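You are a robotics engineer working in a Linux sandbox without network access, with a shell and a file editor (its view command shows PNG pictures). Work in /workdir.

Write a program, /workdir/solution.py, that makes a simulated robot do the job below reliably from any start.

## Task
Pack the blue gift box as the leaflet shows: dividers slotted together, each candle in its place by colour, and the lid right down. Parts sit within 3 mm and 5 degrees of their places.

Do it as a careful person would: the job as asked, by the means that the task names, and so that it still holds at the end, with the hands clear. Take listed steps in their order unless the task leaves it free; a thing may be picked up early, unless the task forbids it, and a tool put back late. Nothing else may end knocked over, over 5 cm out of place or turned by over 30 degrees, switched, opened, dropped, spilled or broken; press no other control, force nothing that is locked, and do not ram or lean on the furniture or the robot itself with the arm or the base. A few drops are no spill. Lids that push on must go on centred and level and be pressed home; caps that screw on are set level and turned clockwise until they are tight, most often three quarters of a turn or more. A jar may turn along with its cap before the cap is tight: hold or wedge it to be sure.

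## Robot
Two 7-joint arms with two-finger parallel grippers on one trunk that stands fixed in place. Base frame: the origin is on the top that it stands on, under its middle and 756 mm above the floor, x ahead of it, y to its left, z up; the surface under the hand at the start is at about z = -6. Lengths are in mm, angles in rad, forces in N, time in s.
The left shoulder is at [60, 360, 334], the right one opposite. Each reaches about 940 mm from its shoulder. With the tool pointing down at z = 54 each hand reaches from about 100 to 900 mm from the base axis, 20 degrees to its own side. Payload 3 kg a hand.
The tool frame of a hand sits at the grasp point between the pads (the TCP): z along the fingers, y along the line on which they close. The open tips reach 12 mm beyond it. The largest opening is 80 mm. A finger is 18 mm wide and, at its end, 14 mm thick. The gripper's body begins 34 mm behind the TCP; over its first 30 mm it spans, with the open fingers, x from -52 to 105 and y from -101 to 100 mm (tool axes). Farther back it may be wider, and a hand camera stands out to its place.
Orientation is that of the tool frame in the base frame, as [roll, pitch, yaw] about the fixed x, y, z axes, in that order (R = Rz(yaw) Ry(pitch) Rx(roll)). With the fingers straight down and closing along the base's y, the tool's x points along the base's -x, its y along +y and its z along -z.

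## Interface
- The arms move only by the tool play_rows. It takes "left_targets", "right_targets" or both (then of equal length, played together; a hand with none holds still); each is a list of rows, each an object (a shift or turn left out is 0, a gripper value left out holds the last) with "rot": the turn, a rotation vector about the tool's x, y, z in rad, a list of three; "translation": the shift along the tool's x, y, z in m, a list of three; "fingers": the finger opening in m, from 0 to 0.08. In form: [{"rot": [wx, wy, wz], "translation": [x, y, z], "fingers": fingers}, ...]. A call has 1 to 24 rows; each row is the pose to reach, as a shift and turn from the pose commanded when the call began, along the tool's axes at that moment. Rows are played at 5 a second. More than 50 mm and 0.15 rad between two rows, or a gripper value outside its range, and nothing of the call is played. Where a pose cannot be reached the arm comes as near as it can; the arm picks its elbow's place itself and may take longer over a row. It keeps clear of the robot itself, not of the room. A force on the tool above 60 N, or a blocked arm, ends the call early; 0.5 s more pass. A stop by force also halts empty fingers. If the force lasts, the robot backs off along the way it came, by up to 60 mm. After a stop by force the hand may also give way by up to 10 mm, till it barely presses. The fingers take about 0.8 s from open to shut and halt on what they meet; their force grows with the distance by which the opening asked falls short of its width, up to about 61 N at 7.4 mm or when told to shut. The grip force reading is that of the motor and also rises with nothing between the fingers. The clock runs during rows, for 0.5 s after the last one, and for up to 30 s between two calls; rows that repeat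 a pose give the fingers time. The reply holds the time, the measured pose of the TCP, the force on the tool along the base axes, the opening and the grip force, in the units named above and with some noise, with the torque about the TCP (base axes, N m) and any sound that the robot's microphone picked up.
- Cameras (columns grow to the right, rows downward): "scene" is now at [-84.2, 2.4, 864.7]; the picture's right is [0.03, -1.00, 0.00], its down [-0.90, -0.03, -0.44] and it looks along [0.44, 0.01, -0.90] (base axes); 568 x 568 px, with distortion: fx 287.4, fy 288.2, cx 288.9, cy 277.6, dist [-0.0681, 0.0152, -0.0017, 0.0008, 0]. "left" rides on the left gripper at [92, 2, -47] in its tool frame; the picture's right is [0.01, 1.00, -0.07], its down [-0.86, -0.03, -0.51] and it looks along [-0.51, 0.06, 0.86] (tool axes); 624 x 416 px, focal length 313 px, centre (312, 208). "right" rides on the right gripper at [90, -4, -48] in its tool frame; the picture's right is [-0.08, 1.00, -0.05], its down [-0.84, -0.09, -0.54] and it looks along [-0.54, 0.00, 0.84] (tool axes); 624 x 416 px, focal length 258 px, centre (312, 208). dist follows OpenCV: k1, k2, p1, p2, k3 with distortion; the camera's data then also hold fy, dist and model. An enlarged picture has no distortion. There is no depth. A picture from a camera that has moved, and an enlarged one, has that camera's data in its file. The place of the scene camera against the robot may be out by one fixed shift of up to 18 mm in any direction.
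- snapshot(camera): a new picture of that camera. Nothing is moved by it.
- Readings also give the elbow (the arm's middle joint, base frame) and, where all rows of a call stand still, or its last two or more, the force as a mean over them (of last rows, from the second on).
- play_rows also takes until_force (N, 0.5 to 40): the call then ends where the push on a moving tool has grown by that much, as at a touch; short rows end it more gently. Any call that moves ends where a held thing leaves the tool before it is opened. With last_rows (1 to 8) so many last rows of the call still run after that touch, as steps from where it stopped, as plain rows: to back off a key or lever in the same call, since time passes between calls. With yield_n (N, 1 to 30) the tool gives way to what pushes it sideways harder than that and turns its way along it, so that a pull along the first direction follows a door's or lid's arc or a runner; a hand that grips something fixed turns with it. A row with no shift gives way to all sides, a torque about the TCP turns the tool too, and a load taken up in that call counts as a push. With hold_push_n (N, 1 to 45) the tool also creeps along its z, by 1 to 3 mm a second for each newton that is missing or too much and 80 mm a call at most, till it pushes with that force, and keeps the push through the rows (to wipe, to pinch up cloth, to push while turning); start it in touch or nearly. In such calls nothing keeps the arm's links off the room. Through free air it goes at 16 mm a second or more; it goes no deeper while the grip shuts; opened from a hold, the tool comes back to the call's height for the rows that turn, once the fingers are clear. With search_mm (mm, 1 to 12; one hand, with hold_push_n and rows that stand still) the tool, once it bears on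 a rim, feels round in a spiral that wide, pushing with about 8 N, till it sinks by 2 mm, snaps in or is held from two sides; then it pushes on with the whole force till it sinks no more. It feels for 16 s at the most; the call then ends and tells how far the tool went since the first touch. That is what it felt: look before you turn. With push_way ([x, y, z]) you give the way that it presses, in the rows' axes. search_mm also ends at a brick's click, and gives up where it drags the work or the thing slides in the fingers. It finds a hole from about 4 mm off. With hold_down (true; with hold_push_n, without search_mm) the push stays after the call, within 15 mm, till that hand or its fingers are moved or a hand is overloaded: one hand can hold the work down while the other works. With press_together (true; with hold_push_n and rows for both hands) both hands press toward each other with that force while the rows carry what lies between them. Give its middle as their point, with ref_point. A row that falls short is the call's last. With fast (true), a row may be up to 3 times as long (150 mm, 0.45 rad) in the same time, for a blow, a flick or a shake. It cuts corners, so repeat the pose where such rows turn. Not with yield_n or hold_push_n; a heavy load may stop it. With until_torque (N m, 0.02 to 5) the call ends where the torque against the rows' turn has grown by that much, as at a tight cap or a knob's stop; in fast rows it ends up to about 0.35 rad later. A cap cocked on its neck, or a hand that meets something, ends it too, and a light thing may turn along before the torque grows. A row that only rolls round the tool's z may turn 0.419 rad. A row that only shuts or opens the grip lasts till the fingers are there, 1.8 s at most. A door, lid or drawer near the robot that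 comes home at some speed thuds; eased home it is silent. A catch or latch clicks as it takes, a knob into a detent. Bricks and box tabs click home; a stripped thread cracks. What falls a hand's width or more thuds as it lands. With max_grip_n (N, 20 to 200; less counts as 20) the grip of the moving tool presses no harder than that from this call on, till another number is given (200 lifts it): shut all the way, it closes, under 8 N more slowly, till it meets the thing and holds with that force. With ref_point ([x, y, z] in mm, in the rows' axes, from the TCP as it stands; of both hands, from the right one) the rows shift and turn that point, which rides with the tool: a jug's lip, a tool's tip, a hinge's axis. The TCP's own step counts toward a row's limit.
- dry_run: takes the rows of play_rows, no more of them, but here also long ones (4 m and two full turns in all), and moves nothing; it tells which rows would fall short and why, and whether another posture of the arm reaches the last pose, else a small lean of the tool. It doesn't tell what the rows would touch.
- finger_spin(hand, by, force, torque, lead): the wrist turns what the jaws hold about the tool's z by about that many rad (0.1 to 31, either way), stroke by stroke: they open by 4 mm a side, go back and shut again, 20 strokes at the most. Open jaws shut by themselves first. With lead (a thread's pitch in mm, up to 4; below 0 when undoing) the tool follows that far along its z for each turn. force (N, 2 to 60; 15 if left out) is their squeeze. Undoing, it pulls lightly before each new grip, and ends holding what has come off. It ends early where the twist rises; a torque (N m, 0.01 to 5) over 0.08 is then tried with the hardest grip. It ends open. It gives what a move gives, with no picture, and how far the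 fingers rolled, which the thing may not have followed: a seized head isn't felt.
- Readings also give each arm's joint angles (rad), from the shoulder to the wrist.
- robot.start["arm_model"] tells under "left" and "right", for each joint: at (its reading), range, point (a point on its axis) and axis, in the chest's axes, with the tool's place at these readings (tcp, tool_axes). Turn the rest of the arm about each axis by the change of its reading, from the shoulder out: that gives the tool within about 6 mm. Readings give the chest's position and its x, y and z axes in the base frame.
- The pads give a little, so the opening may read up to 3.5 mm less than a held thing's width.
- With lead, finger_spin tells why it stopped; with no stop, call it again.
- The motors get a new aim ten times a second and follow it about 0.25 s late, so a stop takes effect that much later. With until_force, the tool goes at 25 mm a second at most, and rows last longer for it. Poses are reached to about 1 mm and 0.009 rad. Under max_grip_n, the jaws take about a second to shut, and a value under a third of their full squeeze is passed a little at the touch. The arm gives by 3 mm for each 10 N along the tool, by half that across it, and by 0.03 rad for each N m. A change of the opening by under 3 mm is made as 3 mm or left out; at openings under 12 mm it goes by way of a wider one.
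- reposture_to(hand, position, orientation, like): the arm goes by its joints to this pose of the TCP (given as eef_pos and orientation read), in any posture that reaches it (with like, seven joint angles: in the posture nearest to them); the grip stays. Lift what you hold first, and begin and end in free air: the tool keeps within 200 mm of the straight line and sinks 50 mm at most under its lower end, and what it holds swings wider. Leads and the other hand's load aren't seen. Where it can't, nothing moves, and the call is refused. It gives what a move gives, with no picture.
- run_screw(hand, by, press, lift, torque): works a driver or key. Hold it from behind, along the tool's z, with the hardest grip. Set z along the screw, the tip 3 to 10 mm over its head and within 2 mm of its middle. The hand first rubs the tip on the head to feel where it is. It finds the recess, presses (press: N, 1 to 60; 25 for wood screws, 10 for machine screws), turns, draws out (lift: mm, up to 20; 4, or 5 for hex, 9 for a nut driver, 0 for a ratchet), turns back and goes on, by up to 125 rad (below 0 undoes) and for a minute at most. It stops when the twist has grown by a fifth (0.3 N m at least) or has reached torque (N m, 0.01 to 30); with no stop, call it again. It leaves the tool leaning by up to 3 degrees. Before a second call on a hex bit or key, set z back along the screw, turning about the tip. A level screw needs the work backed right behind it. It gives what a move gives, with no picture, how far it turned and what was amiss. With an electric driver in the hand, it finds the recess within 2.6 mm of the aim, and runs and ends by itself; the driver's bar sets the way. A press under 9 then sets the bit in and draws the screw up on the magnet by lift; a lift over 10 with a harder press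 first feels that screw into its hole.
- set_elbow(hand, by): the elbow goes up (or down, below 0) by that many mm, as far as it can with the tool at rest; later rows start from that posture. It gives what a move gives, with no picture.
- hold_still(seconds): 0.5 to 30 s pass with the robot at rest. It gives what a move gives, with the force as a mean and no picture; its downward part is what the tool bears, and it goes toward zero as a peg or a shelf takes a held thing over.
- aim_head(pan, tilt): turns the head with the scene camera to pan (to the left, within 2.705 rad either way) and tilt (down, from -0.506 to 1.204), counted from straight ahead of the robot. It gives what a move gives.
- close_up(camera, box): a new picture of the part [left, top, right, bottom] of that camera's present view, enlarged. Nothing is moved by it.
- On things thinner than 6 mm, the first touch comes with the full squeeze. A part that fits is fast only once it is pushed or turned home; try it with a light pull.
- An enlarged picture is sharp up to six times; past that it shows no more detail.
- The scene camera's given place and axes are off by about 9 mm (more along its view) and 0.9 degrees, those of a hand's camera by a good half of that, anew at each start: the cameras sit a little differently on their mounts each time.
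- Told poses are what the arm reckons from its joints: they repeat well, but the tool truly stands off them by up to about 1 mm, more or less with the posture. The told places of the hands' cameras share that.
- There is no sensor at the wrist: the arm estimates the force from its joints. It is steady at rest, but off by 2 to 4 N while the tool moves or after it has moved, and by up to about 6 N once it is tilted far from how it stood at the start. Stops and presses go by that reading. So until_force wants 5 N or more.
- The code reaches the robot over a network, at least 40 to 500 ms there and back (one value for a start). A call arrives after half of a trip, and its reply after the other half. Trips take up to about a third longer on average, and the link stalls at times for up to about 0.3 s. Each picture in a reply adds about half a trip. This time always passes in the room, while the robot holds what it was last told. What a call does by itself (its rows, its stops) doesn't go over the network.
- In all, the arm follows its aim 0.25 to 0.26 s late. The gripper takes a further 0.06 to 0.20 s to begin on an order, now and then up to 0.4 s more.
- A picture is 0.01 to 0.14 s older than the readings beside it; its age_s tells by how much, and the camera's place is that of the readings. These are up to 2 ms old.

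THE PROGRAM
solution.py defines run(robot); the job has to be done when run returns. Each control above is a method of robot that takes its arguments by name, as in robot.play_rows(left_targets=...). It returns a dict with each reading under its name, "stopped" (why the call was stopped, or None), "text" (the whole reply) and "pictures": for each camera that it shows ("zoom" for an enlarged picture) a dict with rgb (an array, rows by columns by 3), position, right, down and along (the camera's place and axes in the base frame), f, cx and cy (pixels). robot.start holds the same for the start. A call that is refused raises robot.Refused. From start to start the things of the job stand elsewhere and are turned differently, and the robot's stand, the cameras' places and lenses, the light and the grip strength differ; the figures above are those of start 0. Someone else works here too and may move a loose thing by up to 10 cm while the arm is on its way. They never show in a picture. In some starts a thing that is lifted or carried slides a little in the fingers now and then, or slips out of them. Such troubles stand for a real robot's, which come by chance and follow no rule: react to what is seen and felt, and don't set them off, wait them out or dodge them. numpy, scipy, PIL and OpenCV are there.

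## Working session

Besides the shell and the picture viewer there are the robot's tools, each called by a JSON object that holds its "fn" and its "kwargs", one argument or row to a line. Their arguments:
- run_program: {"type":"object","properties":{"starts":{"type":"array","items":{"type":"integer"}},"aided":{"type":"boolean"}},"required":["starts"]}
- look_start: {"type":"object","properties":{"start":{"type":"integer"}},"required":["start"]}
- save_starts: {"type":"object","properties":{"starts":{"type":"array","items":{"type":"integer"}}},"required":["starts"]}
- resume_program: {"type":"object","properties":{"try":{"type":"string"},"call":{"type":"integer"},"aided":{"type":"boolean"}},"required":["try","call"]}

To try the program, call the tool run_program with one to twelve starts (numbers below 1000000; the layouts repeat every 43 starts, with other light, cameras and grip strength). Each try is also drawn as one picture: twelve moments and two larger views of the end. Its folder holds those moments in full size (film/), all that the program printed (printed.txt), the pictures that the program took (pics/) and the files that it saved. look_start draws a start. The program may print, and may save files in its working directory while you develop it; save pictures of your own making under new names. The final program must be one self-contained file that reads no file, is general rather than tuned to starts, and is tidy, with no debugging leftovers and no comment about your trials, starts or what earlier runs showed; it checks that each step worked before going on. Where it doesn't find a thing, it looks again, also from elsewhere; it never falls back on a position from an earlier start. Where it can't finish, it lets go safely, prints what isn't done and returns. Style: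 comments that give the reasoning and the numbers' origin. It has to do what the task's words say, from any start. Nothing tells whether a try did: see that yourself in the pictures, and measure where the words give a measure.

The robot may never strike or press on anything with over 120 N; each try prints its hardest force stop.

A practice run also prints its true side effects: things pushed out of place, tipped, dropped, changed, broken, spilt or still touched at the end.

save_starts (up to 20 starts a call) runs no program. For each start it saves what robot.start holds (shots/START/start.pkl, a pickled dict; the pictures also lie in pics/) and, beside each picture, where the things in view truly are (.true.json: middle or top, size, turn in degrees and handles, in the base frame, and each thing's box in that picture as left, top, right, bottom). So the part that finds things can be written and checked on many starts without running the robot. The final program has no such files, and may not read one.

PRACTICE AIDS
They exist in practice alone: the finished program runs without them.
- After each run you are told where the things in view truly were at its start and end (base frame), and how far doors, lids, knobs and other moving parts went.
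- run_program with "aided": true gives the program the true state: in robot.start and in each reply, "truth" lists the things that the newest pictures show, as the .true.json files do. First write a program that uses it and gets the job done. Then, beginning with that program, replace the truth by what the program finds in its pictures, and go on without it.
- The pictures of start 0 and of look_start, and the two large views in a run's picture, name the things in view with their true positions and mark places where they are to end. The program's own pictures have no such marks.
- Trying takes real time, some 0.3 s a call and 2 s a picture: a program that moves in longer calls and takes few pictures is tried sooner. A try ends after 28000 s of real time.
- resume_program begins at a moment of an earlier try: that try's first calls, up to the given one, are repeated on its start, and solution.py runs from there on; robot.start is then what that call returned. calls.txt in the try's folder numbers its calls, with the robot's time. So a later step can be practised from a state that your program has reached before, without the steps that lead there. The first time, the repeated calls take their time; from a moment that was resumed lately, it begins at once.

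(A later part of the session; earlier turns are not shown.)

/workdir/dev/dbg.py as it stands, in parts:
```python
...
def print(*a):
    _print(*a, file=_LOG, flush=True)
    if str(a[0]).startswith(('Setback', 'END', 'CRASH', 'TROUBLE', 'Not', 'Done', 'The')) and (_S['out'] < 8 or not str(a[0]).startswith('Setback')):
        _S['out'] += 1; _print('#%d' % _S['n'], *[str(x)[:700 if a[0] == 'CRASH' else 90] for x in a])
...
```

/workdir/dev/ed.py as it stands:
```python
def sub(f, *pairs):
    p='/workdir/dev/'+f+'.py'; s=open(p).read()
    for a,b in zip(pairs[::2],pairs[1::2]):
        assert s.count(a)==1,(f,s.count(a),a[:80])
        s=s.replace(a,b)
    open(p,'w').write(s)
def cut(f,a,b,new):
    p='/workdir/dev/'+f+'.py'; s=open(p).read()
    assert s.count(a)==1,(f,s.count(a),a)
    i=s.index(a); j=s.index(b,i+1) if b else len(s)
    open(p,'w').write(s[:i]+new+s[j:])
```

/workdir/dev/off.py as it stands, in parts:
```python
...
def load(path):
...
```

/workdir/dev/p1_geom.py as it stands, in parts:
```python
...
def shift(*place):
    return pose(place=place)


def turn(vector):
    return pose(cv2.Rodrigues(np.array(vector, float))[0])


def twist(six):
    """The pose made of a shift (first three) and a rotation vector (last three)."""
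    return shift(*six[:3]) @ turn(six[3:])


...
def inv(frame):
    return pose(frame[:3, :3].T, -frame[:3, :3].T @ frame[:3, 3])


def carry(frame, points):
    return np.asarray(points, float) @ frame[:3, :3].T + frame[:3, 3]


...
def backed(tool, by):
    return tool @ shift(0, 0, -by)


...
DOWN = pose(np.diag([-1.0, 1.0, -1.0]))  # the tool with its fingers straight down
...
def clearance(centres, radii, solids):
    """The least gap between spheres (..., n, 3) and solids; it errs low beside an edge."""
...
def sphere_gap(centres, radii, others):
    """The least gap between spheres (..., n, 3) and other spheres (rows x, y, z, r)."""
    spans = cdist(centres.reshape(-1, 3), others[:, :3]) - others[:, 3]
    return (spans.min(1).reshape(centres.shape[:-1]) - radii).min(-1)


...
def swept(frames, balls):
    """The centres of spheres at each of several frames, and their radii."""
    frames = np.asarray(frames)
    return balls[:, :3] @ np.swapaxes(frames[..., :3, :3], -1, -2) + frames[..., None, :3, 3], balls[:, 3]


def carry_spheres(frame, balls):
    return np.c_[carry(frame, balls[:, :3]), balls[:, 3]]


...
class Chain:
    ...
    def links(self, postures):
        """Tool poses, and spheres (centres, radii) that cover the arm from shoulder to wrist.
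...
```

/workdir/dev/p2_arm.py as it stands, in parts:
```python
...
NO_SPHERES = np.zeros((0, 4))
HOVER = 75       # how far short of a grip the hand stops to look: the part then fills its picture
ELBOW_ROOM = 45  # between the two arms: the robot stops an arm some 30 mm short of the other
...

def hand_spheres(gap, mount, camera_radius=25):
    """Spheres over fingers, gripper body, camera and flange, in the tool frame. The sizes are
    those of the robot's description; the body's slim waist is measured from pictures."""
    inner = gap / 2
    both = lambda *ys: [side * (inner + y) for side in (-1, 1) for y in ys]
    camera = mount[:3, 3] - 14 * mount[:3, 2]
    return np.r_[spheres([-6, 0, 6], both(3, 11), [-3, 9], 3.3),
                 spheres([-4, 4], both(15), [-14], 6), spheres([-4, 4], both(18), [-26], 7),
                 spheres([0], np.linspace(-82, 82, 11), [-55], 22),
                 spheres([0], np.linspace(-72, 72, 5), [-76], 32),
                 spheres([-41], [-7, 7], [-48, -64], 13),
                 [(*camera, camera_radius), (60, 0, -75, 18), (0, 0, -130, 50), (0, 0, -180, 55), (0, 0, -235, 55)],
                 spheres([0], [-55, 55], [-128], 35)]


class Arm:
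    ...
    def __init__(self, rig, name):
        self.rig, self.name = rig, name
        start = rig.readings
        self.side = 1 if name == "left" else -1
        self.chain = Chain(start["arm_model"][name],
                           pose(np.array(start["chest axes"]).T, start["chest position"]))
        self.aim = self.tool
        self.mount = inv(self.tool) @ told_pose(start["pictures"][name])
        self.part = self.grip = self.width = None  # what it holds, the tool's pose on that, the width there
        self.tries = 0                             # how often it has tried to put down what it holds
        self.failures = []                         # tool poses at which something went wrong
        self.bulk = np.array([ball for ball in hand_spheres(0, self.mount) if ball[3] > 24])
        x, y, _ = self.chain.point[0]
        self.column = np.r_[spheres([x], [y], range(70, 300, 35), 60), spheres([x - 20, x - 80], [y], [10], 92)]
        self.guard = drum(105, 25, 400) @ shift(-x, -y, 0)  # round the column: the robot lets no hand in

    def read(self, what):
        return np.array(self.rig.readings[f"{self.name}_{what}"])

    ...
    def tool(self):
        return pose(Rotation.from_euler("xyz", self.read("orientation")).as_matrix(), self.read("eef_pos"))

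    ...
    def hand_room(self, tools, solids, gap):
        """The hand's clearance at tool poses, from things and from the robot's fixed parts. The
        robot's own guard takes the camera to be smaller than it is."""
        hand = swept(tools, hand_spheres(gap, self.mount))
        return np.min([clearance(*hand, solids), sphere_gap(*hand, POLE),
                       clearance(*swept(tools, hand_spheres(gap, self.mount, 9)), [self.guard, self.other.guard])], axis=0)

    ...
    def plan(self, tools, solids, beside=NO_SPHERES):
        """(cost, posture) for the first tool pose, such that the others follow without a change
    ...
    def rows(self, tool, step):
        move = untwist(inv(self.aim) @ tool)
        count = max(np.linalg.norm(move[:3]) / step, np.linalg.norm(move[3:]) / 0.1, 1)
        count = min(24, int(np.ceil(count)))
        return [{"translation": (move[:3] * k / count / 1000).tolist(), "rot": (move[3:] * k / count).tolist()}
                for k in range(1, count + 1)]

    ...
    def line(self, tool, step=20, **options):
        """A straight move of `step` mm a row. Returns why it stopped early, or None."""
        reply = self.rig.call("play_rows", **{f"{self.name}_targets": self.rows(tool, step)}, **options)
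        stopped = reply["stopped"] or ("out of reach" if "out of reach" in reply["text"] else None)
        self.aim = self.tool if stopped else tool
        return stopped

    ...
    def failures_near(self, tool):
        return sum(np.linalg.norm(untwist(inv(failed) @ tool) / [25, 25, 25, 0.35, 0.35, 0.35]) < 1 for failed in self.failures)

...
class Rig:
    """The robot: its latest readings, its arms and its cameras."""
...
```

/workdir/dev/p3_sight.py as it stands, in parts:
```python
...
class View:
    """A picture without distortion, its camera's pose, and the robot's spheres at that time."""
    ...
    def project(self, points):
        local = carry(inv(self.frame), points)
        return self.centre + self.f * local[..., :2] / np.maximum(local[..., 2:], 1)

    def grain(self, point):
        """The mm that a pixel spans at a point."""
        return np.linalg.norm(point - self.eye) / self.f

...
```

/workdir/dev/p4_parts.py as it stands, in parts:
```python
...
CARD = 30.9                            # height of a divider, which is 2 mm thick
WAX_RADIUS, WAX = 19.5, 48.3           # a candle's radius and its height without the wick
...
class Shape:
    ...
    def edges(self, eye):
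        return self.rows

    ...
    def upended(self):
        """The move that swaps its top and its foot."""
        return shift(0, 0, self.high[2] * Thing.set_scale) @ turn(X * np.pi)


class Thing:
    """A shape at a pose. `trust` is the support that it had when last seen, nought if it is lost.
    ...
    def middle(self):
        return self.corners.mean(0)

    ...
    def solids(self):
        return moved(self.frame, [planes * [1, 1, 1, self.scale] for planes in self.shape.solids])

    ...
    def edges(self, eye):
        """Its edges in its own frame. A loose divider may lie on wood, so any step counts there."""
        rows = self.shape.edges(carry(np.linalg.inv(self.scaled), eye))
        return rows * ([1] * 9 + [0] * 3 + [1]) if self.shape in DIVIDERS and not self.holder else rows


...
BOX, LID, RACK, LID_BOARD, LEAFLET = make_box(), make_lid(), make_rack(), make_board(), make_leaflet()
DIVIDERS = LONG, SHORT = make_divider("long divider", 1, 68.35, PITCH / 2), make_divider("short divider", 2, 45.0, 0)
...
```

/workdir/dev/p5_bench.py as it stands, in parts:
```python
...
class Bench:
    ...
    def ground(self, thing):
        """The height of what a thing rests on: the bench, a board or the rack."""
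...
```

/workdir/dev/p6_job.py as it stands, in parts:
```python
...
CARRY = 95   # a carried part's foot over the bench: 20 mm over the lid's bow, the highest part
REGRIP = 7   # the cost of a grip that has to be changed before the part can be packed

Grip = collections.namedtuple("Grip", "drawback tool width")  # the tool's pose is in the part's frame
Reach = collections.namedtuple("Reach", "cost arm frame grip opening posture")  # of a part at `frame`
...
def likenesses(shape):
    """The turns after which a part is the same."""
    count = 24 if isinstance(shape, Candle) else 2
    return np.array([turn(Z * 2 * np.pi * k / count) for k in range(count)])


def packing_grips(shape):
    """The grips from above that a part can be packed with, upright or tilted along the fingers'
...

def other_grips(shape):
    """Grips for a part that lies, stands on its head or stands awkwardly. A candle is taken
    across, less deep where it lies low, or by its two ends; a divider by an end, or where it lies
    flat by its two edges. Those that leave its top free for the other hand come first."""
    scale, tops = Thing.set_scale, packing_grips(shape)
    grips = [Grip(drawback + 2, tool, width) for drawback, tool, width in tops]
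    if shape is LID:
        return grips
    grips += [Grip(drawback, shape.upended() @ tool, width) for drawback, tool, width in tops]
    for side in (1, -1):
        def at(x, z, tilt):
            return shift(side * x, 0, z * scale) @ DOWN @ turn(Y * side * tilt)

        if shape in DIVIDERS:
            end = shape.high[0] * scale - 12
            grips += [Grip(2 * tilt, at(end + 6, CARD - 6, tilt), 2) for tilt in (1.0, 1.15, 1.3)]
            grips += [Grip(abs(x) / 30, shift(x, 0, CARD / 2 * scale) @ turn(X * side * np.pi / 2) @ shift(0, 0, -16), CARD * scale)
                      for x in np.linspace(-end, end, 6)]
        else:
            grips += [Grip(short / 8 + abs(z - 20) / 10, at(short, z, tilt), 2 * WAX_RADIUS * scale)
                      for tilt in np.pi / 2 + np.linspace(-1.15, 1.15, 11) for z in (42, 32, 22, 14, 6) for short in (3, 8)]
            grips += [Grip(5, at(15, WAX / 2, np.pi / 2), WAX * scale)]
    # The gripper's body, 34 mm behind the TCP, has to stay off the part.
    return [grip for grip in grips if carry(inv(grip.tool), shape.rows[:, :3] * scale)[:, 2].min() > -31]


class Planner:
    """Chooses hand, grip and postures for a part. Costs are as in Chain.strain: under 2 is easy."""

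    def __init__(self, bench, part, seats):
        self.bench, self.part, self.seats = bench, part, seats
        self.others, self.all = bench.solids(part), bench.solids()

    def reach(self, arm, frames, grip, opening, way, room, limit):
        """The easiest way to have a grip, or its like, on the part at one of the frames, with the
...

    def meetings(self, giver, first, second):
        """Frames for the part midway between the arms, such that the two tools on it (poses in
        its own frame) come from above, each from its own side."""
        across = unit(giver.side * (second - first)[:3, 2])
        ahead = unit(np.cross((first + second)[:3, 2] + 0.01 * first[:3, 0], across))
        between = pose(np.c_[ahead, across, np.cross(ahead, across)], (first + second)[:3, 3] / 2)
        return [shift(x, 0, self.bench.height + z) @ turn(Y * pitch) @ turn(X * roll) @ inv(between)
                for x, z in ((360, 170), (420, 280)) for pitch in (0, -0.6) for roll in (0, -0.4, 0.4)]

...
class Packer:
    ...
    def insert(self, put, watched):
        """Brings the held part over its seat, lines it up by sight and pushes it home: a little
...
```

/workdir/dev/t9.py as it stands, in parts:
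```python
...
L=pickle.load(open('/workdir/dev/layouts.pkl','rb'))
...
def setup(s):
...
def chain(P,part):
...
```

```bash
        return min((thing for thing in self.bench.things if thing.holder is not self.bench.box and self.seats(thing)), key=rank)

    def fetch(self):
        """Takes a part that is due. Returns the arm, and the seat if the other hand watches one."""
        part = self.choose()
        self.fetches[part] += 1
        if not (part.holder or part).trust:
            self.find(part.holder or part)
        if not part.holder and (self.fetches[part] > 1 or not part.upright) and not self.examine(part):
            raise Trouble(f"the {part.shape.name} isn't where it was")
        take, put = Planner(self.bench, part, self.seats(part)).fetch()
        if not take:
            raise Trouble(f"no grip on the {part.shape.name} is within reach")
        watched = put and self.post_watch(part, put, take.arm.body(take.posture))
        self.take(part, take)
        return take.arm, watched and [put.frame]

    def deliver(self, arm, watched_seat=None):
        """Packs the held part. If its grip doesn't allow that, or has failed twice, it goes to the
        other hand, or failing that is set down for a new grip."""
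        planner = Planner(self.bench, arm.part, self.seats(arm.part))
        arm.tries += 1
        if put := arm.tries <= 2 and planner.put(arm, Grip(0, arm.grip, arm.width), watched_seat or planner.seats, 0, 12):
            with arm.trying(put.frame @ arm.grip):
                self.insert(put, watched_seat)
        elif reaches := arm.tries <= 4 and planner.exchange(arm):
            with arm.other.trying(reaches[1].frame @ reaches[1].grip.tool):
                self.hand_over(*reaches)
            self.deliver(arm.other)
        else:
            self.set_down(arm)

    def advance(self):
        """Does the next thing. Whatever is lost is sought first, or the arms might run into it."""
        if not self.steps:
            return self.prepare()
        for thing in self.bench.things:
            if thing.trust:
                self.missing.discard(thing)
            elif thing is self.bench.box or thing not in self.missing:
                self.find(thing)
        for arm in self.arms:
            if arm.part:
                return self.deliver(arm)
        for step in self.steps:
            if step.part and not step.checked:
                return self.inspect(step.picture)
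        return self.deliver(*self.fetch())

    def recover(self):
        """After a setback: notes what has left the fingers, and brings the hands into free air."""
        for arm in self.arms:
            with contextlib.suppress(Trouble):
                if arm.part:
                    arm.lift(self.bench.height + CARRY)
            with contextlib.suppress(Trouble):
                if not arm.part and arm.tool[2, 3] < self.bench.height + CARRY:
                    arm.fingers(min(80, arm.gap + 12))
                    arm.line(backed(arm.aim, HOVER), 10)

    def finish(self):
        """Puts down what a hand still holds, takes the hands away and reports."""
        for arm in self.arms * 3:
            if arm.part:
                with contextlib.suppress(Trouble):
                    self.set_down(arm)
                self.recover()
        with contextlib.suppress(Trouble):
            self.park_both()
        undone = [step.shape.name for step in self.steps if not step.checked]
        if undone or not self.steps:
            print(f"Not done: {', '.join(undone) or 'nothing is packed'}.")
        else:
            print("Done: the box is packed and shut.")

    def work(self):
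        for arm in self.arms:
            with contextlib.suppress(Trouble):
                self.withdraw(arm)
        most, rounds = 0, 0
        while rounds < TRIES and not (self.steps and all(step.checked for step in self.steps)):
            try:
                self.advance()
            except Trouble as trouble:
                print(f"Setback: {trouble}.")
                self.recover()
            done = sum(step.checked for step in self.steps)
            most, rounds = max(most, done), 0 if done > most else rounds + 1
        self.finish()


def run(robot):
    Packer(robot).work()
EOF
python3 - <<'EOF'
import sys; sys.path.insert(0,'/workdir/dev')
from ed import *
cut('dbg','def _plan(','_spy(Packer, \'search\'','''def _deg(t): return np.degrees(np.arccos(-(t.frame @ t.grip.tool)[2, 2] * .99999))
def _rch(t): return '%s d%.1f c%.1f(%.0f deg) w%.0f' % (t.arm.name, t.grip.drawback, t.cost, _deg(t), t.grip.width) if t else 'NONE'
def _plan(self, r, *a): return '%s %s' % (_fmt(self.part), ' / '.join(map(_rch, r or [None])))
_spy(Planner, 'fetch', _plan, False); _spy(Planner, 'exchange', _plan, False)
''')
cut('dbg',"_spy(Packer, 'inspect'","_spy(Packer, 'lower'",'''_spy(Packer, 'miss', lambda s, r, step, views: '%.2f' % r + _true(step.part) + ' sup ' + _fmt([support([v], step.part, s.bench.hiders(step.part)) for v in views]), False)
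_locate = Bench.locate
def _locate2(self, views, part):
    if 'AIDED' in _S: _pk.dump(dict(views=[{k: x for k, x in v.__dict__.items() if k != 'log'} for v in views], part=self.things.index(part), things=[(t.frame, t.trust, bool(t.holder)) for t in self.things], scale=Thing.set_scale, height=self.height, board=self.board, truth=_S['truth']), open('loc%03d.pkl' % _S['n'], 'wb'))
    _locate(self, views, part)
Bench.locate = _locate2
_spy(Bench, 'locate', lambda s, r, views, part: '%d views %s %.2f z-axis %s' % (len(views), _fmt(part), part.trust, part.frame[:3, 2]) + _true(part), False)
for _n in ('set_down', 'hand_over', 'find', 'overview'): _spy(Packer, _n)
''')
sub('dbg',"_spy(Bench, 'find_clearings', lambda s, r: _fmt(s.clearings))","_spy(Bench, 'clearings')",
"            if rep.get('truth'): _S['truth']","            if rep.get('truth'): _S['AIDED'] = 1; _S['truth']")
EOF
./mk.sh dev/dbg.py; cat > dev/t9.py <<'EOF'
# offline planner check on true layouts
exec(open('/workdir/dev/off.py').read())
for f in ('p5_bench','p6_job'): exec(open(f'/workdir/dev/{f}.py').read())
L=pickle.load(open('/workdir/dev/layouts.pkl','rb'))
def place(P,a,t,q): P.rig.readings.update({a.name+'_joint angles':q,a.name+'_eef_pos':t[:3,3],a.name+'_orientation':Rotation.from_matrix(t[:3,:3]).as_euler('xyz')})
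def setup(s):
    class R: start=pickle.load(open(f'/workdir/shots/{s}/start.pkl','rb'))
    P=Packer(R); b=P.bench; T=L[s]; g=lambda n:[t for t in T if t['name']==n]
    Thing.set_scale=sc=g('gift box')[0]['size'][0]/149.; b.height=g('gift box')[0]['foot_top_z'][0]
    def put(th,t,d=0):
        th.trust=1; th.frame=flat(*t['centre'][:2],t['foot_top_z'][0],np.radians(t['yaw']+d))
        if t['tilt']>45: th.frame=flat(*t['centre'],np.radians(t['yaw']+90))@turn(Y*np.pi/2)@shift(0,0,-28*sc)
    put(b.box,g('gift box')[0]); put(b.lid,g('gift box lid')[0])
    if g('gift box leaflet'): put(b.leaflet,g('gift box leaflet')[0])
    put(b.things[4],g('long divider')[0])
    for th,t in zip(b.things[5:7],g('short divider')): put(th,t)
    mid=min(b.things[5:7],key=lambda t:np.linalg.norm(t.middle-b.things[4].middle))
    b.rack.trust=1; b.rack.frame=mid.frame@shift(0,0,-2.6); b.fill_rack()
    if not b.leaflet.trust: b.leaflet.trust=1; b.leaflet.frame=flat(640,-300,0,-1.57)
    for c,sh in CANDLES.items():
        for th,t in zip([t for t in b.things if t.shape is sh],g(c+' votive')): put(th,t)
    for t in g('lid board'): b.board=moved(flat(*t['centre'],np.radians(t['yaw'])),[block(-np.array(t['size'])/2-[3,3,1],np.array(t['size'])/2+[3,3,1])])
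    b.find_cloth(); b.look=lambda *a:b.first_view
    cells = itertools.product((0.5, -0.5), (-1, 0, 1))
    P.steps=[Step(2, LONG, 0, 0, FLOOR), *(Step(3, SHORT, x, 0, FLOOR, np.pi / 2) for x in (-0.5, 0.5)),*(Step(4, CANDLES[colour], x, y, FLOOR) for colour, (y, x) in zip('yellow cream purple purple cream yellow'.split(), cells)),Step(5, LID, 0, 0, LEDGE)]
    for a in P.arms:
        for z,y in itertools.product((330,480),range(520,200,-50)):
            t=flat(320,a.side*y,z,-a.side*2.2)@DOWN; c,q=a.plan([t],b.solids())
            if c<6 and a.hand_room(t,b.solids(),80)>15: break
        else: print('NO PARK',a.name)
        place(P,a,t,q)
    return P
def rch(t): return '%s d%.1f c%.1f(%.0f°) w%.0f'%(t.arm.name[0],t.grip.drawback,t.cost,np.degrees(np.arccos(-.99999*(t.frame@t.grip.tool)[2,2])),t.grip.width) if t else 'NONE'
def chain(P,part):
    b=P.bench; t0=time.time(); take,put=Planner(b,part,P.seats(part)).fetch(); d=rch(take)+' %.0fs'%(time.time()-t0)
    if take and not put:
        a=take.arm; h=part.holder; a.part,a.grip,a.width,part.holder=part,inv(part.frame)@take.frame@take.grip.tool,take.grip.width,a
        t0=time.time(); pl=Planner(b,part,P.seats(part)); ex=pl.exchange(a)
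        if ex: d+=' z%.0f EXCH %s / %s'%(take.grip.tool[2,3],rch(ex[0]),rch(ex[1]))+' at %s'%ex[0].frame[:3,3].round()
        else:
            try: d+=' z%.0f REST '%take.grip.tool[2,3]+rch(r:=pl.rest(a))+' up%.1f'%r.frame[2,2]
            except Trouble: d+=' STUCK'
        d+=' %.0fs'%(time.time()-t0); a.part=None; part.holder=h
    elif put: d+=' put '+rch(put)
    return take,put,d
if __name__=='__main__':
  for s in map(int,sys.argv[1:]):
    P=setup(s); b=P.bench; out=[]; T0=time.time()
    while P.due():
        part=P.choose()
        for flip in (0,1)[:2-part.upright]:
            if flip: part.frame=part.frame@part.shape.upended()
            take,put,d=chain(P,part) if part.trust else (None,None,'unknown')
            if not put or take.cost+put.cost+take.grip.drawback>7.5 or take.arm.side*part.middle[1]<-300: out.append('%s(%.0f,%.0f)%s '%(part.shape.name[:4],*part.middle[:2],'' if part.upright else 'L')+d)
        fr=put.frame if put else P.seats(part)[0]
        step=min(P.due(),key=lambda step: np.linalg.norm((b.box.frame@step.seat-fr)[:3,3])); step.part=part; part.holder=b.box; part.frame=fr
    print(s,'%.0fs'%(time.time()-T0),'\n    '.join(['']+out),flush=True)
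EOF
export OMP_NUM_THREADS=1 OPENBLAS_NUM_THREADS=1; (python3 dev/t9.py 5 6 8 12 13 14 > /tmp/a.txt 2>&1 &) ; python3 dev/t9.py 19 22 23 24 27 9; sleep 20; cat /tmp/a.txt
```

```text
2209 solution.py
19 15s 
    purp(528,333)L l d0.6 c0.8(13°) w38 0s z21 REST l d0.0 c1.1(13°) w38 up0.0 0s
    purp(528,333)L l d0.6 c0.8(13°) w38 0s z21 EXCH l d0.0 c1.3(52°) w38 / r d0.0 c0.9(52°) w38 at [420.  25. 253.] 1s
22 16s 
    long(220,347) l d2.0 c2.7(57°) w2 0s z25 EXCH l d0.0 c1.5(40°) w2 / r d3.3 c0.9(40°) w2 at [420.  -2. 248.] 0s
    shor(308,349) l d3.5 c3.3(34°) w2 1s put l d3.5 c2.4(34°) w2
    shor(264,348) r d1.9 c1.4(11°) w2 0s put r d1.9 c1.1(11°) w2
    purp(160,-261)L r d1.8 c3.7(40°) w40 1s z6 EXCH r d0.0 c1.7(61°) w40 / l d0.8 c1.8(61°) w40 at [416. -25. 267.] 2s
    purp(160,-261)L r d0.6 c5.6(40°) w40 1s z22 REST r d0.0 c1.4(40°) w40 up0.0 0s
23 18s 
    yell(279,-383) r d2.4 c2.0(34°) w39 1s put r d2.4 c3.1(34°) w39
    crea(500,218)L l d0.6 c0.8(13°) w39 0s z22 EXCH l d0.0 c1.1(52°) w39 / r d0.0 c1.0(52°) w39 at [420.  26. 258.] 1s
    crea(500,218)L l d0.6 c0.8(13°) w39 0s z22 REST l d0.0 c0.7(13°) w39 up0.0 0s
    purp(225,-189)L r d0.6 c1.9(40°) w39 1s z22 REST r d0.0 c1.3(40°) w39 up0.0 0s
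    purp(225,-189)L r d0.6 c1.8(40°) w39 1s z22 EXCH r d0.0 c2.8(88°) w39 / l d0.0 c0.7(42°) w39 at [420. -22. 254.] 2s
24 17s 
    long(243,310) l d4.1 c3.0(34°) w2 1s put l d4.1 c1.2(34°) w2
    shor(286,316) l d2.7 c3.5(23°) w2 1s put l d2.7 c1.8(23°) w2
    purp(420,515)L l d0.6 c1.0(26°) w40 0s z22 REST l d0.0 c1.1(26°) w40 up0.0 0s
    purp(420,515)L l d0.6 c1.0(26°) w40 0s z22 EXCH l d0.0 c1.6(58°) w40 / r d0.0 c1.4(58°) w40 at [420.  29. 252.] 2s
27 16s 
    long(281,318) r d0.0 c1.2(0°) w2 1s put r d0.0 c0.9(0°) w2
    purp(480,483)L l d0.6 c0.8(26°) w40 0s z23 EXCH l d0.0 c2.9(81°) w40 / r d0.0 c0.7(35°) w40 at [420.  19. 246.] 2s
    purp(480,483)L l d0.6 c0.8(26°) w40 0s z23 REST l d0.0 c0.9(26°) w40 up0.0 0s
    yell(187,-344)L r d2.4 c4.0(42°) w40 1s z6 EXCH r d0.0 c1.8(65°) w40 / l d0.0 c1.6(65°) w40 at [420. -23. 261.] 2s
    yell(187,-344)L r d3.2 c4.0(42°) w40 1s z43 REST r d0.0 c1.0(40°) w40 up0.0 1s
9 12s 
    long(256,425) l d2.4 c3.8(34°) w2 1s put l d2.4 c2.2(34°) w2
    shor(298,424) l d2.7 c3.3(23°) w2 1s put l d2.7 c1.8(23°) w2
5 18s 
    purp(198,-406) r d3.2 c3.1(46°) w40 1s put r d3.2 c2.4(46°) w40
    crea(563,366)L l d0.6 c0.7(0°) w40 0s z23 EXCH l d0.0 c1.9(60°) w40 / r d2.4 c1.4(60°) w40 at [408.  16. 248.] 2s
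    crea(563,366)L l d0.6 c0.7(0°) w40 0s z23 EXCH l d0.0 c1.0(53°) w40 / r d1.6 c1.1(53°) w40 at [430.  20. 250.] 2s
    crea(175,-206)L r d0.6 c2.8(40°) w40 2s z23 EXCH r d0.0 c2.0(65°) w40 / l d0.0 c1.8(65°) w40 at [420. -32. 262.] 2s
    crea(175,-206)L r d0.6 c3.1(40°) w40 1s z23 REST r d0.0 c1.2(40°) w40 up0.0 0s
    yell(589,243)L l d0.6 c0.8(0°) w40 0s z23 EXCH l d0.0 c2.3(56°) w40 / r d1.6 c1.3(56°) w40 at [420.  19. 247.] 1s
    yell(589,243)L l d0.6 c0.8(0°) w40 0s z23 EXCH l d0.0 c1.0(53°) w40 / r d1.6 c1.3(53°) w40 at [430.  20. 250.] 1s
6 17s 
    long(252,357) l d4.9 c2.7(46°) w2 0s put l d4.9 c1.3(46°) w2
    shor(294,361) l d3.5 c3.0(34°) w2 1s put l d3.5 c2.3(34°) w2
    purp(286,195)L l d0.6 c1.5(40°) w38 1s z21 REST l d0.0 c1.3(40°) w38 up0.0 0s
    purp(286,195)L l d0.6 c1.5(40°) w38 1s z21 EXCH l d0.0 c2.8(88°) w38 / r d0.0 c0.8(42°) w38 at [420.  21. 248.] 2s
    yell(138,-241)L r d2.2 c4.6(42°) w38 1s z31 REST r d0.0 c1.1(40°) w38 up0.0 0s
    yell(138,-241)L r d1.6 c4.5(42°) w38 1s z14 EXCH r d0.0 c1.8(65°) w38 / l d0.0 c1.7(65°) w38 at [420. -25. 258.] 2s
8 17s 
    long(249,443) l d4.1 c2.8(34°) w2 1s put l d4.1 c1.3(34°) w2
    shor(291,442) l d3.0 c2.8(34°) w2 1s put l d3.0 c3.1(34°) w2
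    crea(515,464)L l d0.6 c0.9(13°) w37 0s z21 EXCH l d0.0 c1.1(52°) w37 / r d0.0 c0.9(52°) w37 at [420.  25. 258.] 0s
    crea(515,464)L l d0.6 c0.9(13°) w37 0s z21 REST l d0.0 c0.9(13°) w37 up0.0 0s
12 18s 
    long(235,410) l d2.9 c7.9(11°) w2 0s put l d2.9 c2.1(11°) w2
    shor(279,415) l d1.9 c6.4(11°) w2 1s put l d1.9 c1.7(11°) w2
    crea(245,-361)L r d1.2 c3.3(54°) w40 0s z23 REST r d0.0 c1.0(53°) w40 up0.0 1s
    crea(245,-361)L r d1.2 c2.9(54°) w40 1s z23 EXCH r d0.0 c2.9(94°) w40 / l d0.0 c1.2(48°) w40 at [420. -24. 248.] 2s
13 12s 
    purp(202,-343) r d1.6 c2.6(50°) w40 1s z32 REST r d0.0 c1.0(50°) w40 up1.0 0s
14 11s 
    purp(200,-435) r d0.6 c2.8(50°) w38 2s z22 REST r d0.0 c1.3(50°) w38 up1.0 0s
    yell(170,-346)L NONE 1s
    yell(170,-346)L NONE 1s
```

```bash
cd /workdir && export OMP_NUM_THREADS=1 OPENBLAS_NUM_THREADS=1; cat > /tmp/d.py <<'EOF'
import sys; sys.argv=sys.argv[:1]
exec(open('/workdir/dev/t9.py').read())
P=setup(14); b=P.bench
for t in L[14]:
    if t['centre'][1]<0: print(t['name'],t['centre'],t['yaw'],t['tilt'],t['size'])
part=[t for t in b.things if not t.upright and t.trust][0]
for t in b.things:
    if isinstance(t.shape,Candle) and t is not part: t.trust=0
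print(part.frame)
pl=Planner(b,part,[])
for a in P.arms:
  for g in other_grips(part.shape):
    fr=part.frame@likenesses(part.shape)@g.tool; fr=fr[fr[:,2,2]<-.2]
    if not len(fr): continue
    r1=clearance(*swept(fr,hand_spheres(g.width+10,a.mount)),pl.others); r2=a.hand_room(fr,[],g.width+10)
    for f,x,y in zip(fr,r1,r2):
        if x>-6 and y>-8: print(a.name,g.tool[:3,3].round(),'w%.0f'%g.width,f[:3,2],'x',f[:3,0],'%.1f %.1f'%(x,y),'%.1f'%a.plan([backed(f,HOVER),f],pl.all)[0])
EOF
python3 /tmp/d.py | head -60
```

```text
gift box [342.0, -14.0, 12.0] 29.0 0 [147.0, 101.0, 34.0]
yellow votive [174.0, -346.0, 14.0] -91.0 90 [39.0, 39.0, 55.0]
cream votive [257.0, -274.0, 34.0] 172.0 0 [39.0, 39.0, 55.0]
gift box lid [420.0, -283.0, 37.0] -179.0 0 [147.0, 101.0, 63.0]
lid board [381.0, -338.0, 1.0] -82.0 0 [251.0, 289.0, 11.0]
gift box leaflet [656.0, -395.0, 128.0] -86.0 0 [420.0, 193.0, 265.0]
purple votive [200.0, -435.0, 23.0] 8.0 0 [39.0, 39.0, 55.0]
[[   0.      0.02    1.    146.38]
 [  -0.      1.     -0.02 -345.52]
 [  -1.      0.      0.     14.  ]
 [   0.      0.      0.      1.  ]]
left [ 0.  0. 49.] w38 [-0.7  -0.17 -0.69] x [-0.71  0.19  0.67] -4.7 1.0 1.3
left [ 8.  0. 41.] w38 [-0.45 -0.22 -0.87] x [ 0.89 -0.13 -0.43] -2.9 -4.4 1.9
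left [ 8.  0. 41.] w38 [-0.44  0.01 -0.9 ] x [ 0.9  -0.02 -0.44] -2.9 -5.7 3.5
left [ 8.  0. 41.] w38 [-0.44  0.24 -0.87] x [ 0.9   0.1  -0.43] -4.0 -6.0 inf
left [-8.  0. 41.] w38 [-0.8   0.01 -0.61] x [-0.61  0.01  0.8 ] -2.0 0.5 inf
left [-8.  0. 41.] w38 [-0.79  0.17 -0.59] x [-0.61 -0.2   0.77] -4.0 -0.0 inf
left [-8.  0. 41.] w38 [-0.8  -0.14 -0.59] x [-0.6   0.22  0.77] -4.0 8.2 1.5
left [-8.  0. 32.] w38 [-0.8  -0.14 -0.59] x [-0.6   0.22  0.77] -4.0 -1.7 1.4
right [ 0.  0. 49.] w38 [-0.7  -0.17 -0.69] x [-0.71  0.19  0.67] -4.7 -5.1 2.4
right [ 8.  0. 41.] w38 [-0.44  0.01 -0.9 ] x [ 0.9  -0.02 -0.44] -5.3 -5.7 inf
right [ 8.  0. 41.] w38 [-0.44  0.24 -0.87] x [ 0.9   0.1  -0.43] -4.4 -6.0 inf
right [ 8.  0. 41.] w38 [-0.44  0.46 -0.78] x [ 0.9   0.21 -0.38] -5.3 -6.1 6.1
right [-8.  0. 41.] w38 [-0.8   0.01 -0.61] x [-0.61  0.01  0.8 ] -2.0 -2.9 1.9
right [-8.  0. 41.] w38 [-0.79  0.17 -0.59] x [-0.61 -0.2   0.77] -4.0 -3.2 1.8
right [-8.  0. 41.] w38 [-0.8  -0.14 -0.59] x [-0.6   0.22  0.77] -4.0 4.5 1.9
right [-8.  0. 32.] w38 [-0.8  -0.14 -0.59] x [-0.6   0.22  0.77] -4.0 -4.5 2.1
```

```bash
cd /workdir && ls shots/14/pics; python3 -c "
from PIL import Image
import glob
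im=Image.open(glob.glob('shots/14/pics/*scene.png')[0]); im.crop((280,200,500,420)).resize((660,660),Image.BICUBIC).save('m.png')"
```

```text
000_left.json
000_left.png
000_left.true.json
000_right.json
000_right.png
000_right.true.json
000_scene.json
000_scene.png
000_scene.true.json
```

View /workdir/m.png

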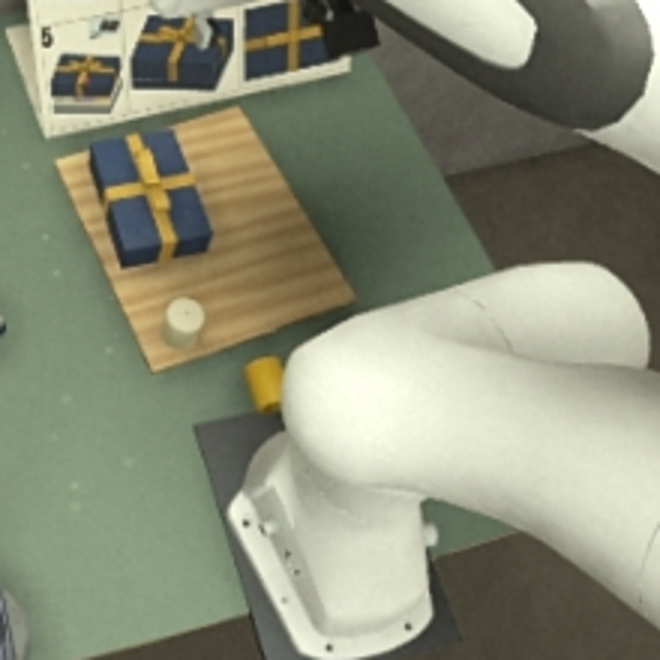

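```bash
cd /workdir && export OMP_NUM_THREADS=1 OPENBLAS_NUM_THREADS=1; cat > /tmp/d.py <<'EOF'
import sys; sys.path.insert(0,'/workdir/dev')
exec(open('/workdir/dev/off.py').read())
ims=[]
for run_,ns in (('019_start13',(325,322,286,254,219,191)),('019_start17',range(100,380))):
    start,log=pickle.load(open(f'runs/{run_}/rec.pkl','rb'))
    class R: pass
    R.start=start; rig=Rig(R)
    cor={}
    for l in open(f'runs/{run_}/log.txt'):
        if ' calibrate ' in l: cor[l.split()[3]]=twist(np.array(l.split('[')[1].split(']')[0].split(),float)/[1,1,1,57.3,57.3,57.3])
    for n in ns:
        name,kw,rep=log[n-1]
        if name!='close_up' or kw['camera']=='scene': continue
        for e in log[:n]:
            if not isinstance(e[2],str): rig.readings.update(e[2])
        rgb=np.array(Image.open(f'runs/{run_}/r{n:03d}.jpg')); v=View(dict(rep['pictures']['zoom'],rgb=rgb),cor[kw['camera']],NO_SPHERES)
        o=rig.arms[kw['camera']].other; C=o.tool@o.mount@cor[o.name]
        p=v.project(C[:3,3])
        if not (50<p[0]<574 and 50<p[1]<366): continue
        im=rgb.copy()
        c=np.array(list(itertools.product([-17,17],[-17,17],[-26,0])),float)
        for a,b in itertools.combinations(c,2):
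            if (a!=b).sum()==1: cv2.line(im,*[tuple(int(x) for x in v.project(carry(C,q))) for q in (a,b)],(255,0,0) if a[2]==b[2]==0 else (0,255,0),1)
        m=carry(C,[0,0,-14]); cv2.circle(im,tuple(int(x) for x in v.project(m)),int(25/v.grain(m)),(255,255,0),1)
        im=np.pad(im,((130,130),(130,130),(0,0))); x,y=v.project(m).astype(int); ims.append(im[y:y+260,x:x+260])
ims=ims[:3]+ims[3::2]; ims=(ims+[0*ims[0]]*8)[:8]
Image.fromarray(np.vstack([np.hstack(ims[:4]),np.hstack(ims[4:])])).save('m.png')
EOF
python3 /tmp/d.py
```

```text
(no output)
```

View /workdir/m.png

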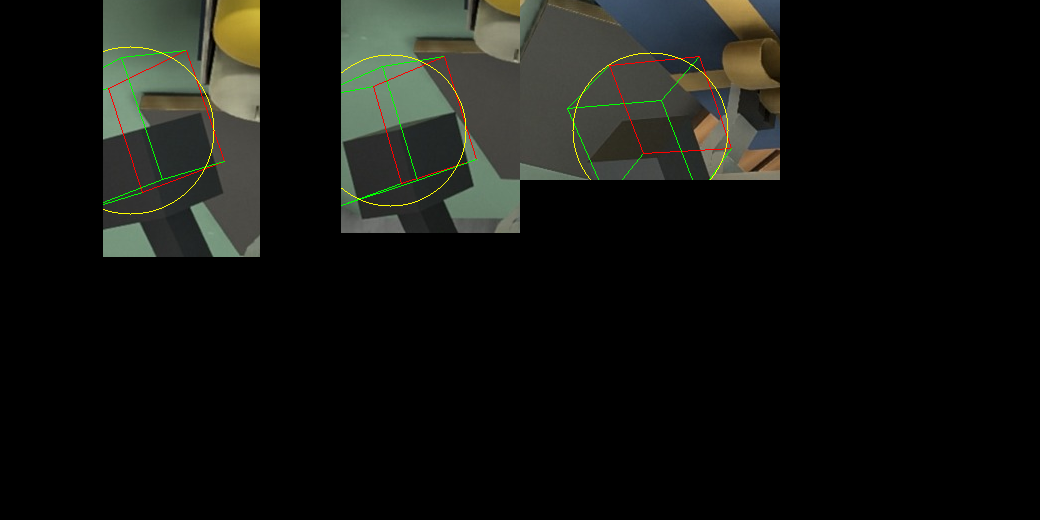

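```bash
cd /workdir && cat > /tmp/e3.py <<'EOF'
import sys; sys.path.insert(0,'/workdir/dev')
from ed import *
sub('p2_arm','camera_radius=25','camera_radius=21','camera = mount[:3, 3] - 14 * mount[:3, 2]','camera = mount[:3, 3] - 14 * Z',
'hand_spheres(gap, self.mount, 9)','hand_spheres(gap, self.mount, 15)','if ball[3] > 24])','if ball[3] > 24 or ball[0] > 70])')
cut('p6_job','def other_grips(','class Planner:','''def other_grips(shape):
    """Grips for a part that lies, stands on its head or stands awkwardly. A candle is taken
    across, less deep where it lies low, or by its two ends; a divider by an end, or where it lies
    flat by its two edges."""
    scale, tops = Thing.set_scale, packing_grips(shape)
    if shape is LID:
        return tops
    grips = tops + [Grip(drawback, shape.upended() @ tool, width) for drawback, tool, width in tops]
    for side in (1, -1):
        def at(x, z, tilt):
            return shift(side * x, 0, z * scale) @ DOWN @ turn(Y * side * tilt)

        if shape in DIVIDERS:
            end = shape.high[0] * scale - 12
            grips += [Grip(2 * tilt, at(end + 6, CARD - 6, tilt), 2) for tilt in (1.0, 1.15, 1.3)]
            grips += [Grip(abs(x) / 30, shift(x, 0, CARD / 2 * scale) @ turn(X * side * np.pi / 2) @ shift(0, 0, -16), CARD * scale)
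                      for x in np.linspace(-end, end, 6)]
            continue
        grips.append(Grip(5, at(15, WAX / 2, np.pi / 2), WAX * scale))
        for short, z, tilt in itertools.product((3, 7, 10), range(0, 50, 7), np.pi / 2 + np.linspace(-1.15, 1.15, 13)):
            axis = carry(inv(at(short, z, tilt)), np.outer(np.arange(WAX * scale), Z))
            touch = ((abs(axis[:, 0]) < 9) & (abs(axis[:, 2] - 2) < 8)).sum()  # mm along which the pads lie on it
            if touch >= 6:
                grips.append(Grip(short / 8 + 20 / touch + abs(z - 21) / 20 - 1, at(short, z, tilt), 2 * WAX_RADIUS * scale))
    # The gripper's body, 34 mm behind the TCP, has to stay off the part.
    return [grip for grip in grips if carry(inv(grip.tool), shape.rows[:, :3] * scale)[:, 2].min() > -31]


''')
cut('p6_job','    def fetch(self):\n        """(take, put)','    def meetings(','''    def packing_costs(self, arm):
        """(cost, grip) for the grips with which an arm can pack the part with ease."""
        puts = (self.put(arm, grip, self.seats, 2, 6) for grip in packing_grips(self.part.shape))
        return [(put.cost + put.grip.drawback, put.grip) for put in puts if put]

    def receptions(self, giver, held):
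        """(cost, likeness, grip), cheapest first: the packing grips that the other hand has room
        for while the part is held."""
        sames, options = likenesses(self.part.shape), []
        hand = carry_spheres(held.tool, hand_spheres(held.width + 16, giver.mount))
        for cost, grip in self.packing_costs(giver.other):
            other = hand_spheres(grip.width + 16, giver.other.mount)
            rooms = np.min([sphere_gap(*swept(backed(sames @ grip.tool, by), other), hand) - more
                            for by, more in ((0, 0), (20, 0), (HOVER, ELBOW_ROOM))], axis=0)
            options += [(cost + 8 * np.exp(-room / 8), same, grip) for room, same in zip(rooms, sames) if room > 3]
        return sorted(options, key=lambda option: option[0])

    def fetch(self):
        """(take, put): how a hand can take the part, and with that grip put it in a seat.
        Either is None where there is no such way."""
        shape, best, limit = self.part.shape, (None, None), 40
        options = ([(grip.drawback, grip, True) for grip in packing_grips(shape)]
                   + [(grip.drawback + REGRIP, grip, False) for grip in other_grips(shape)])
        options.sort(key=lambda option: option[0])
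        for (cost, grip, packs), arm in itertools.product(options, self.bench.rig.arms.values()):
            # A hand that reaches far across drives the other arm from its own ground.
            cost += (min(0, arm.side * self.part.middle[1]) / 140) ** 2
            take = cost + 1.5 < limit and self.take(arm, grip, limit - cost - 1)
            if not take:
                continue
            cost += take.cost
            if packs:
                put = self.put(arm, grip, self.seats, 2, limit - cost)
                cost += put.cost if put else np.inf
            else:
                put = None
                cost += min([option[0] / 2 for option in self.receptions(arm, grip)] + [REGRIP])
            if cost < limit:
                best, limit = (take, put), cost
        return best

    def exchange(self, giver):
        """(give, take): how the other hand can take the part over in the air, with a grip that it
        can be packed with. None if there is no way."""
        taker, held, best, limit = giver.other, Grip(0, giver.grip, giver.width), None, 25
        for outlay, same, grip in self.receptions(giver, held)[:10]:
            for frame in self.meetings(giver, held.tool, same @ grip.tool):
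                tool = frame @ same @ grip.tool
                cost = outlay + 3 * taker.failures_near(tool) + tool[2, 3] / 100  # low is better, should it fall
                if cost + 2 > limit or min(giver.hand_room(frame @ held.tool, self.all, 80), taker.hand_room(tool, self.all, 80)) < 20:
                    continue
                strain, posture = giver.plan([frame @ held.tool, backed(frame @ held.tool, HOVER)], self.all)
                if cost + strain + 1 < limit:
                    _, centres, radii = giver.chain.links(posture)
                    more, other_posture = taker.plan([backed(tool, HOVER), tool], self.all, np.c_[centres[0], radii + ELBOW_ROOM - 20])
                    if cost + strain + more < limit:
                        limit = cost + strain + more
                        best = (Reach(strain, giver, frame, held, held.width + 16, posture),
                                Reach(more, taker, frame @ same, grip, grip.width + 16, other_posture))
        return best

''')
sub('p6_job','''        self.others, self.all = bench.solids(part), bench.solids()
''','''        self.others, self.all = bench.solids(part), bench.solids()
        self.packing_costs = functools.cache(self.packing_costs)
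''','REGRIP = 7 ','REGRIP = 6 ')
EOF
python3 /tmp/e3.py; export OMP_NUM_THREADS=1 OPENBLAS_NUM_THREADS=1; python3 dev/t9.py 5 6 8 12 13 14 > /tmp/a.txt 2>&1 & python3 dev/t9.py 19 22 23 24 27 > /tmp/b.txt 2>&1; wait; cat /tmp/a.txt /tmp/b.txt | grep -v " put "
```

```text
5 28s 
    crea(175,-206)L r d0.3 c2.6(44°) w40 2s z22 EXCH r d0.0 c3.0(90°) w40 / l d0.0 c0.9(44°) w40 at [420. -23. 253.] 2s
    crea(175,-206)L l d0.8 c1.3(22°) w40 8s z14 EXCH l d0.0 c1.0(45°) w40 / r d1.6 c1.5(45°) w40 at [420.  11. 248.] 0s
    yell(589,243)L l d0.8 c1.1(11°) w40 3s z14 EXCH l d0.0 c1.3(50°) w40 / r d0.0 c1.0(50°) w40 at [420.  23. 258.] 1s
    yell(589,243)L l d0.8 c0.8(11°) w40 2s z14 EXCH l d0.0 c1.3(50°) w40 / r d0.0 c1.0(50°) w40 at [420.  23. 258.] 1s
6 32s 
    purp(286,195)L r d0.4 c1.3(22°) w38 11s z20 EXCH r d0.0 c1.4(38°) w38 / l d1.6 c2.8(84°) w38 at [433. -30. 265.] 2s
    purp(286,195)L l d0.3 c1.4(44°) w38 2s z20 EXCH l d0.0 c1.6(44°) w38 / r d0.0 c2.6(90°) w38 at [420.  33. 272.] 2s
    yell(138,-241)L r d1.0 c4.3(44°) w38 2s z34 REST r d0.0 c1.4(44°) w38 up0.0 0s
    yell(138,-241)L r d0.7 c4.3(44°) w38 2s z14 EXCH r d0.0 c2.7(90°) w38 / l d0.0 c2.1(44°) w38 at [360. -19. 142.] 2s
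8 22s 
    crea(515,464)L l d0.8 c0.9(11°) w37 3s z13 EXCH l d0.0 c1.1(50°) w37 / r d0.0 c0.9(50°) w37 at [420.  22. 260.] 1s
    crea(515,464)L l d1.3 c1.1(0°) w37 3s z7 EXCH l d0.0 c1.0(45°) w37 / r d0.0 c0.8(45°) w37 at [420.  17. 261.] 1s
12 19s 
    crea(245,-361)L r d1.8 c3.0(56°) w40 2s z29 REST r d0.0 c1.0(35°) w40 up1.0 0s
    crea(245,-361)L r d1.4 c3.0(56°) w40 1s z22 EXCH r d0.0 c2.6(95°) w40 / l d0.0 c1.1(50°) w40 at [420. -24. 249.] 2s
13 15s 
    purp(202,-343) r d0.7 c2.7(46°) w40 3s z28 REST r d0.0 c1.0(46°) w40 up1.0 1s
14 17s 
    yell(170,-346)L NONE 1s
    yell(170,-346)L NONE 1s
19 22s 
    purp(528,333)L l d1.3 c1.2(0°) w38 3s z7 EXCH l d0.0 c1.0(45°) w38 / r d0.0 c0.8(45°) w38 at [420.  17. 255.] 1s
    purp(528,333)L l d0.4 c0.9(22°) w38 2s z20 EXCH l d0.0 c2.5(79°) w38 / r d0.0 c1.6(33°) w38 at [360.  17. 137.] 2s
22 20s 
    long(220,347) l d2.0 c2.7(57°) w2 1s z25 EXCH l d0.0 c1.5(46°) w2 / r d2.4 c0.9(46°) w2 at [420. -25. 244.] 1s
    purp(160,-261)L r d0.3 c3.9(44°) w40 2s z21 EXCH r d0.0 c2.0(68°) w40 / l d0.8 c2.0(68°) w40 at [413. -31. 263.] 2s
    purp(160,-261)L r d0.7 c3.9(44°) w40 3s z28 REST r d0.0 c1.4(44°) w40 up0.0 0s
23 34s 
    crea(500,218)L l d0.4 c0.8(22°) w39 3s z21 EXCH l d0.0 c1.2(53°) w39 / r d0.8 c1.3(53°) w39 at [414.  28. 261.] 2s
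    crea(500,218)L l d0.8 c1.2(11°) w39 4s z14 EXCH l d0.0 c1.9(55°) w39 / r d0.8 c0.9(55°) w39 at [423.  21. 257.] 1s
    purp(225,-189)L l d0.8 c1.1(11°) w39 8s z14 EXCH l d0.0 c1.9(73°) w39 / r d0.0 c0.6(28°) w39 at [420.  13. 253.] 2s
    purp(225,-189)L r d0.3 c1.6(44°) w39 2s z21 EXCH r d0.0 c2.8(90°) w39 / l d0.0 c0.9(44°) w39 at [420. -22. 255.] 2s
24 22s 
    purp(420,515)L l d0.3 c1.4(33°) w40 3s z21 EXCH l d0.0 c2.5(87°) w40 / r d0.8 c0.8(41°) w40 at [427.  19. 243.] 2s
    purp(420,515)L l d0.3 c1.3(44°) w40 2s z21 EXCH l d0.0 c1.5(44°) w40 / r d0.0 c2.7(90°) w40 at [420.  34. 270.] 2s
27 16s 
    yell(187,-344)L r d1.1 c3.3(44°) w40 1s z7 EXCH r d0.0 c2.6(90°) w40 / l d0.0 c2.0(44°) w40 at [360. -18. 145.] 2s
    yell(187,-344)L r d1.6 c3.1(44°) w40 2s z43 REST r d0.0 c3.3(46°) w40 up1.0 1s
```

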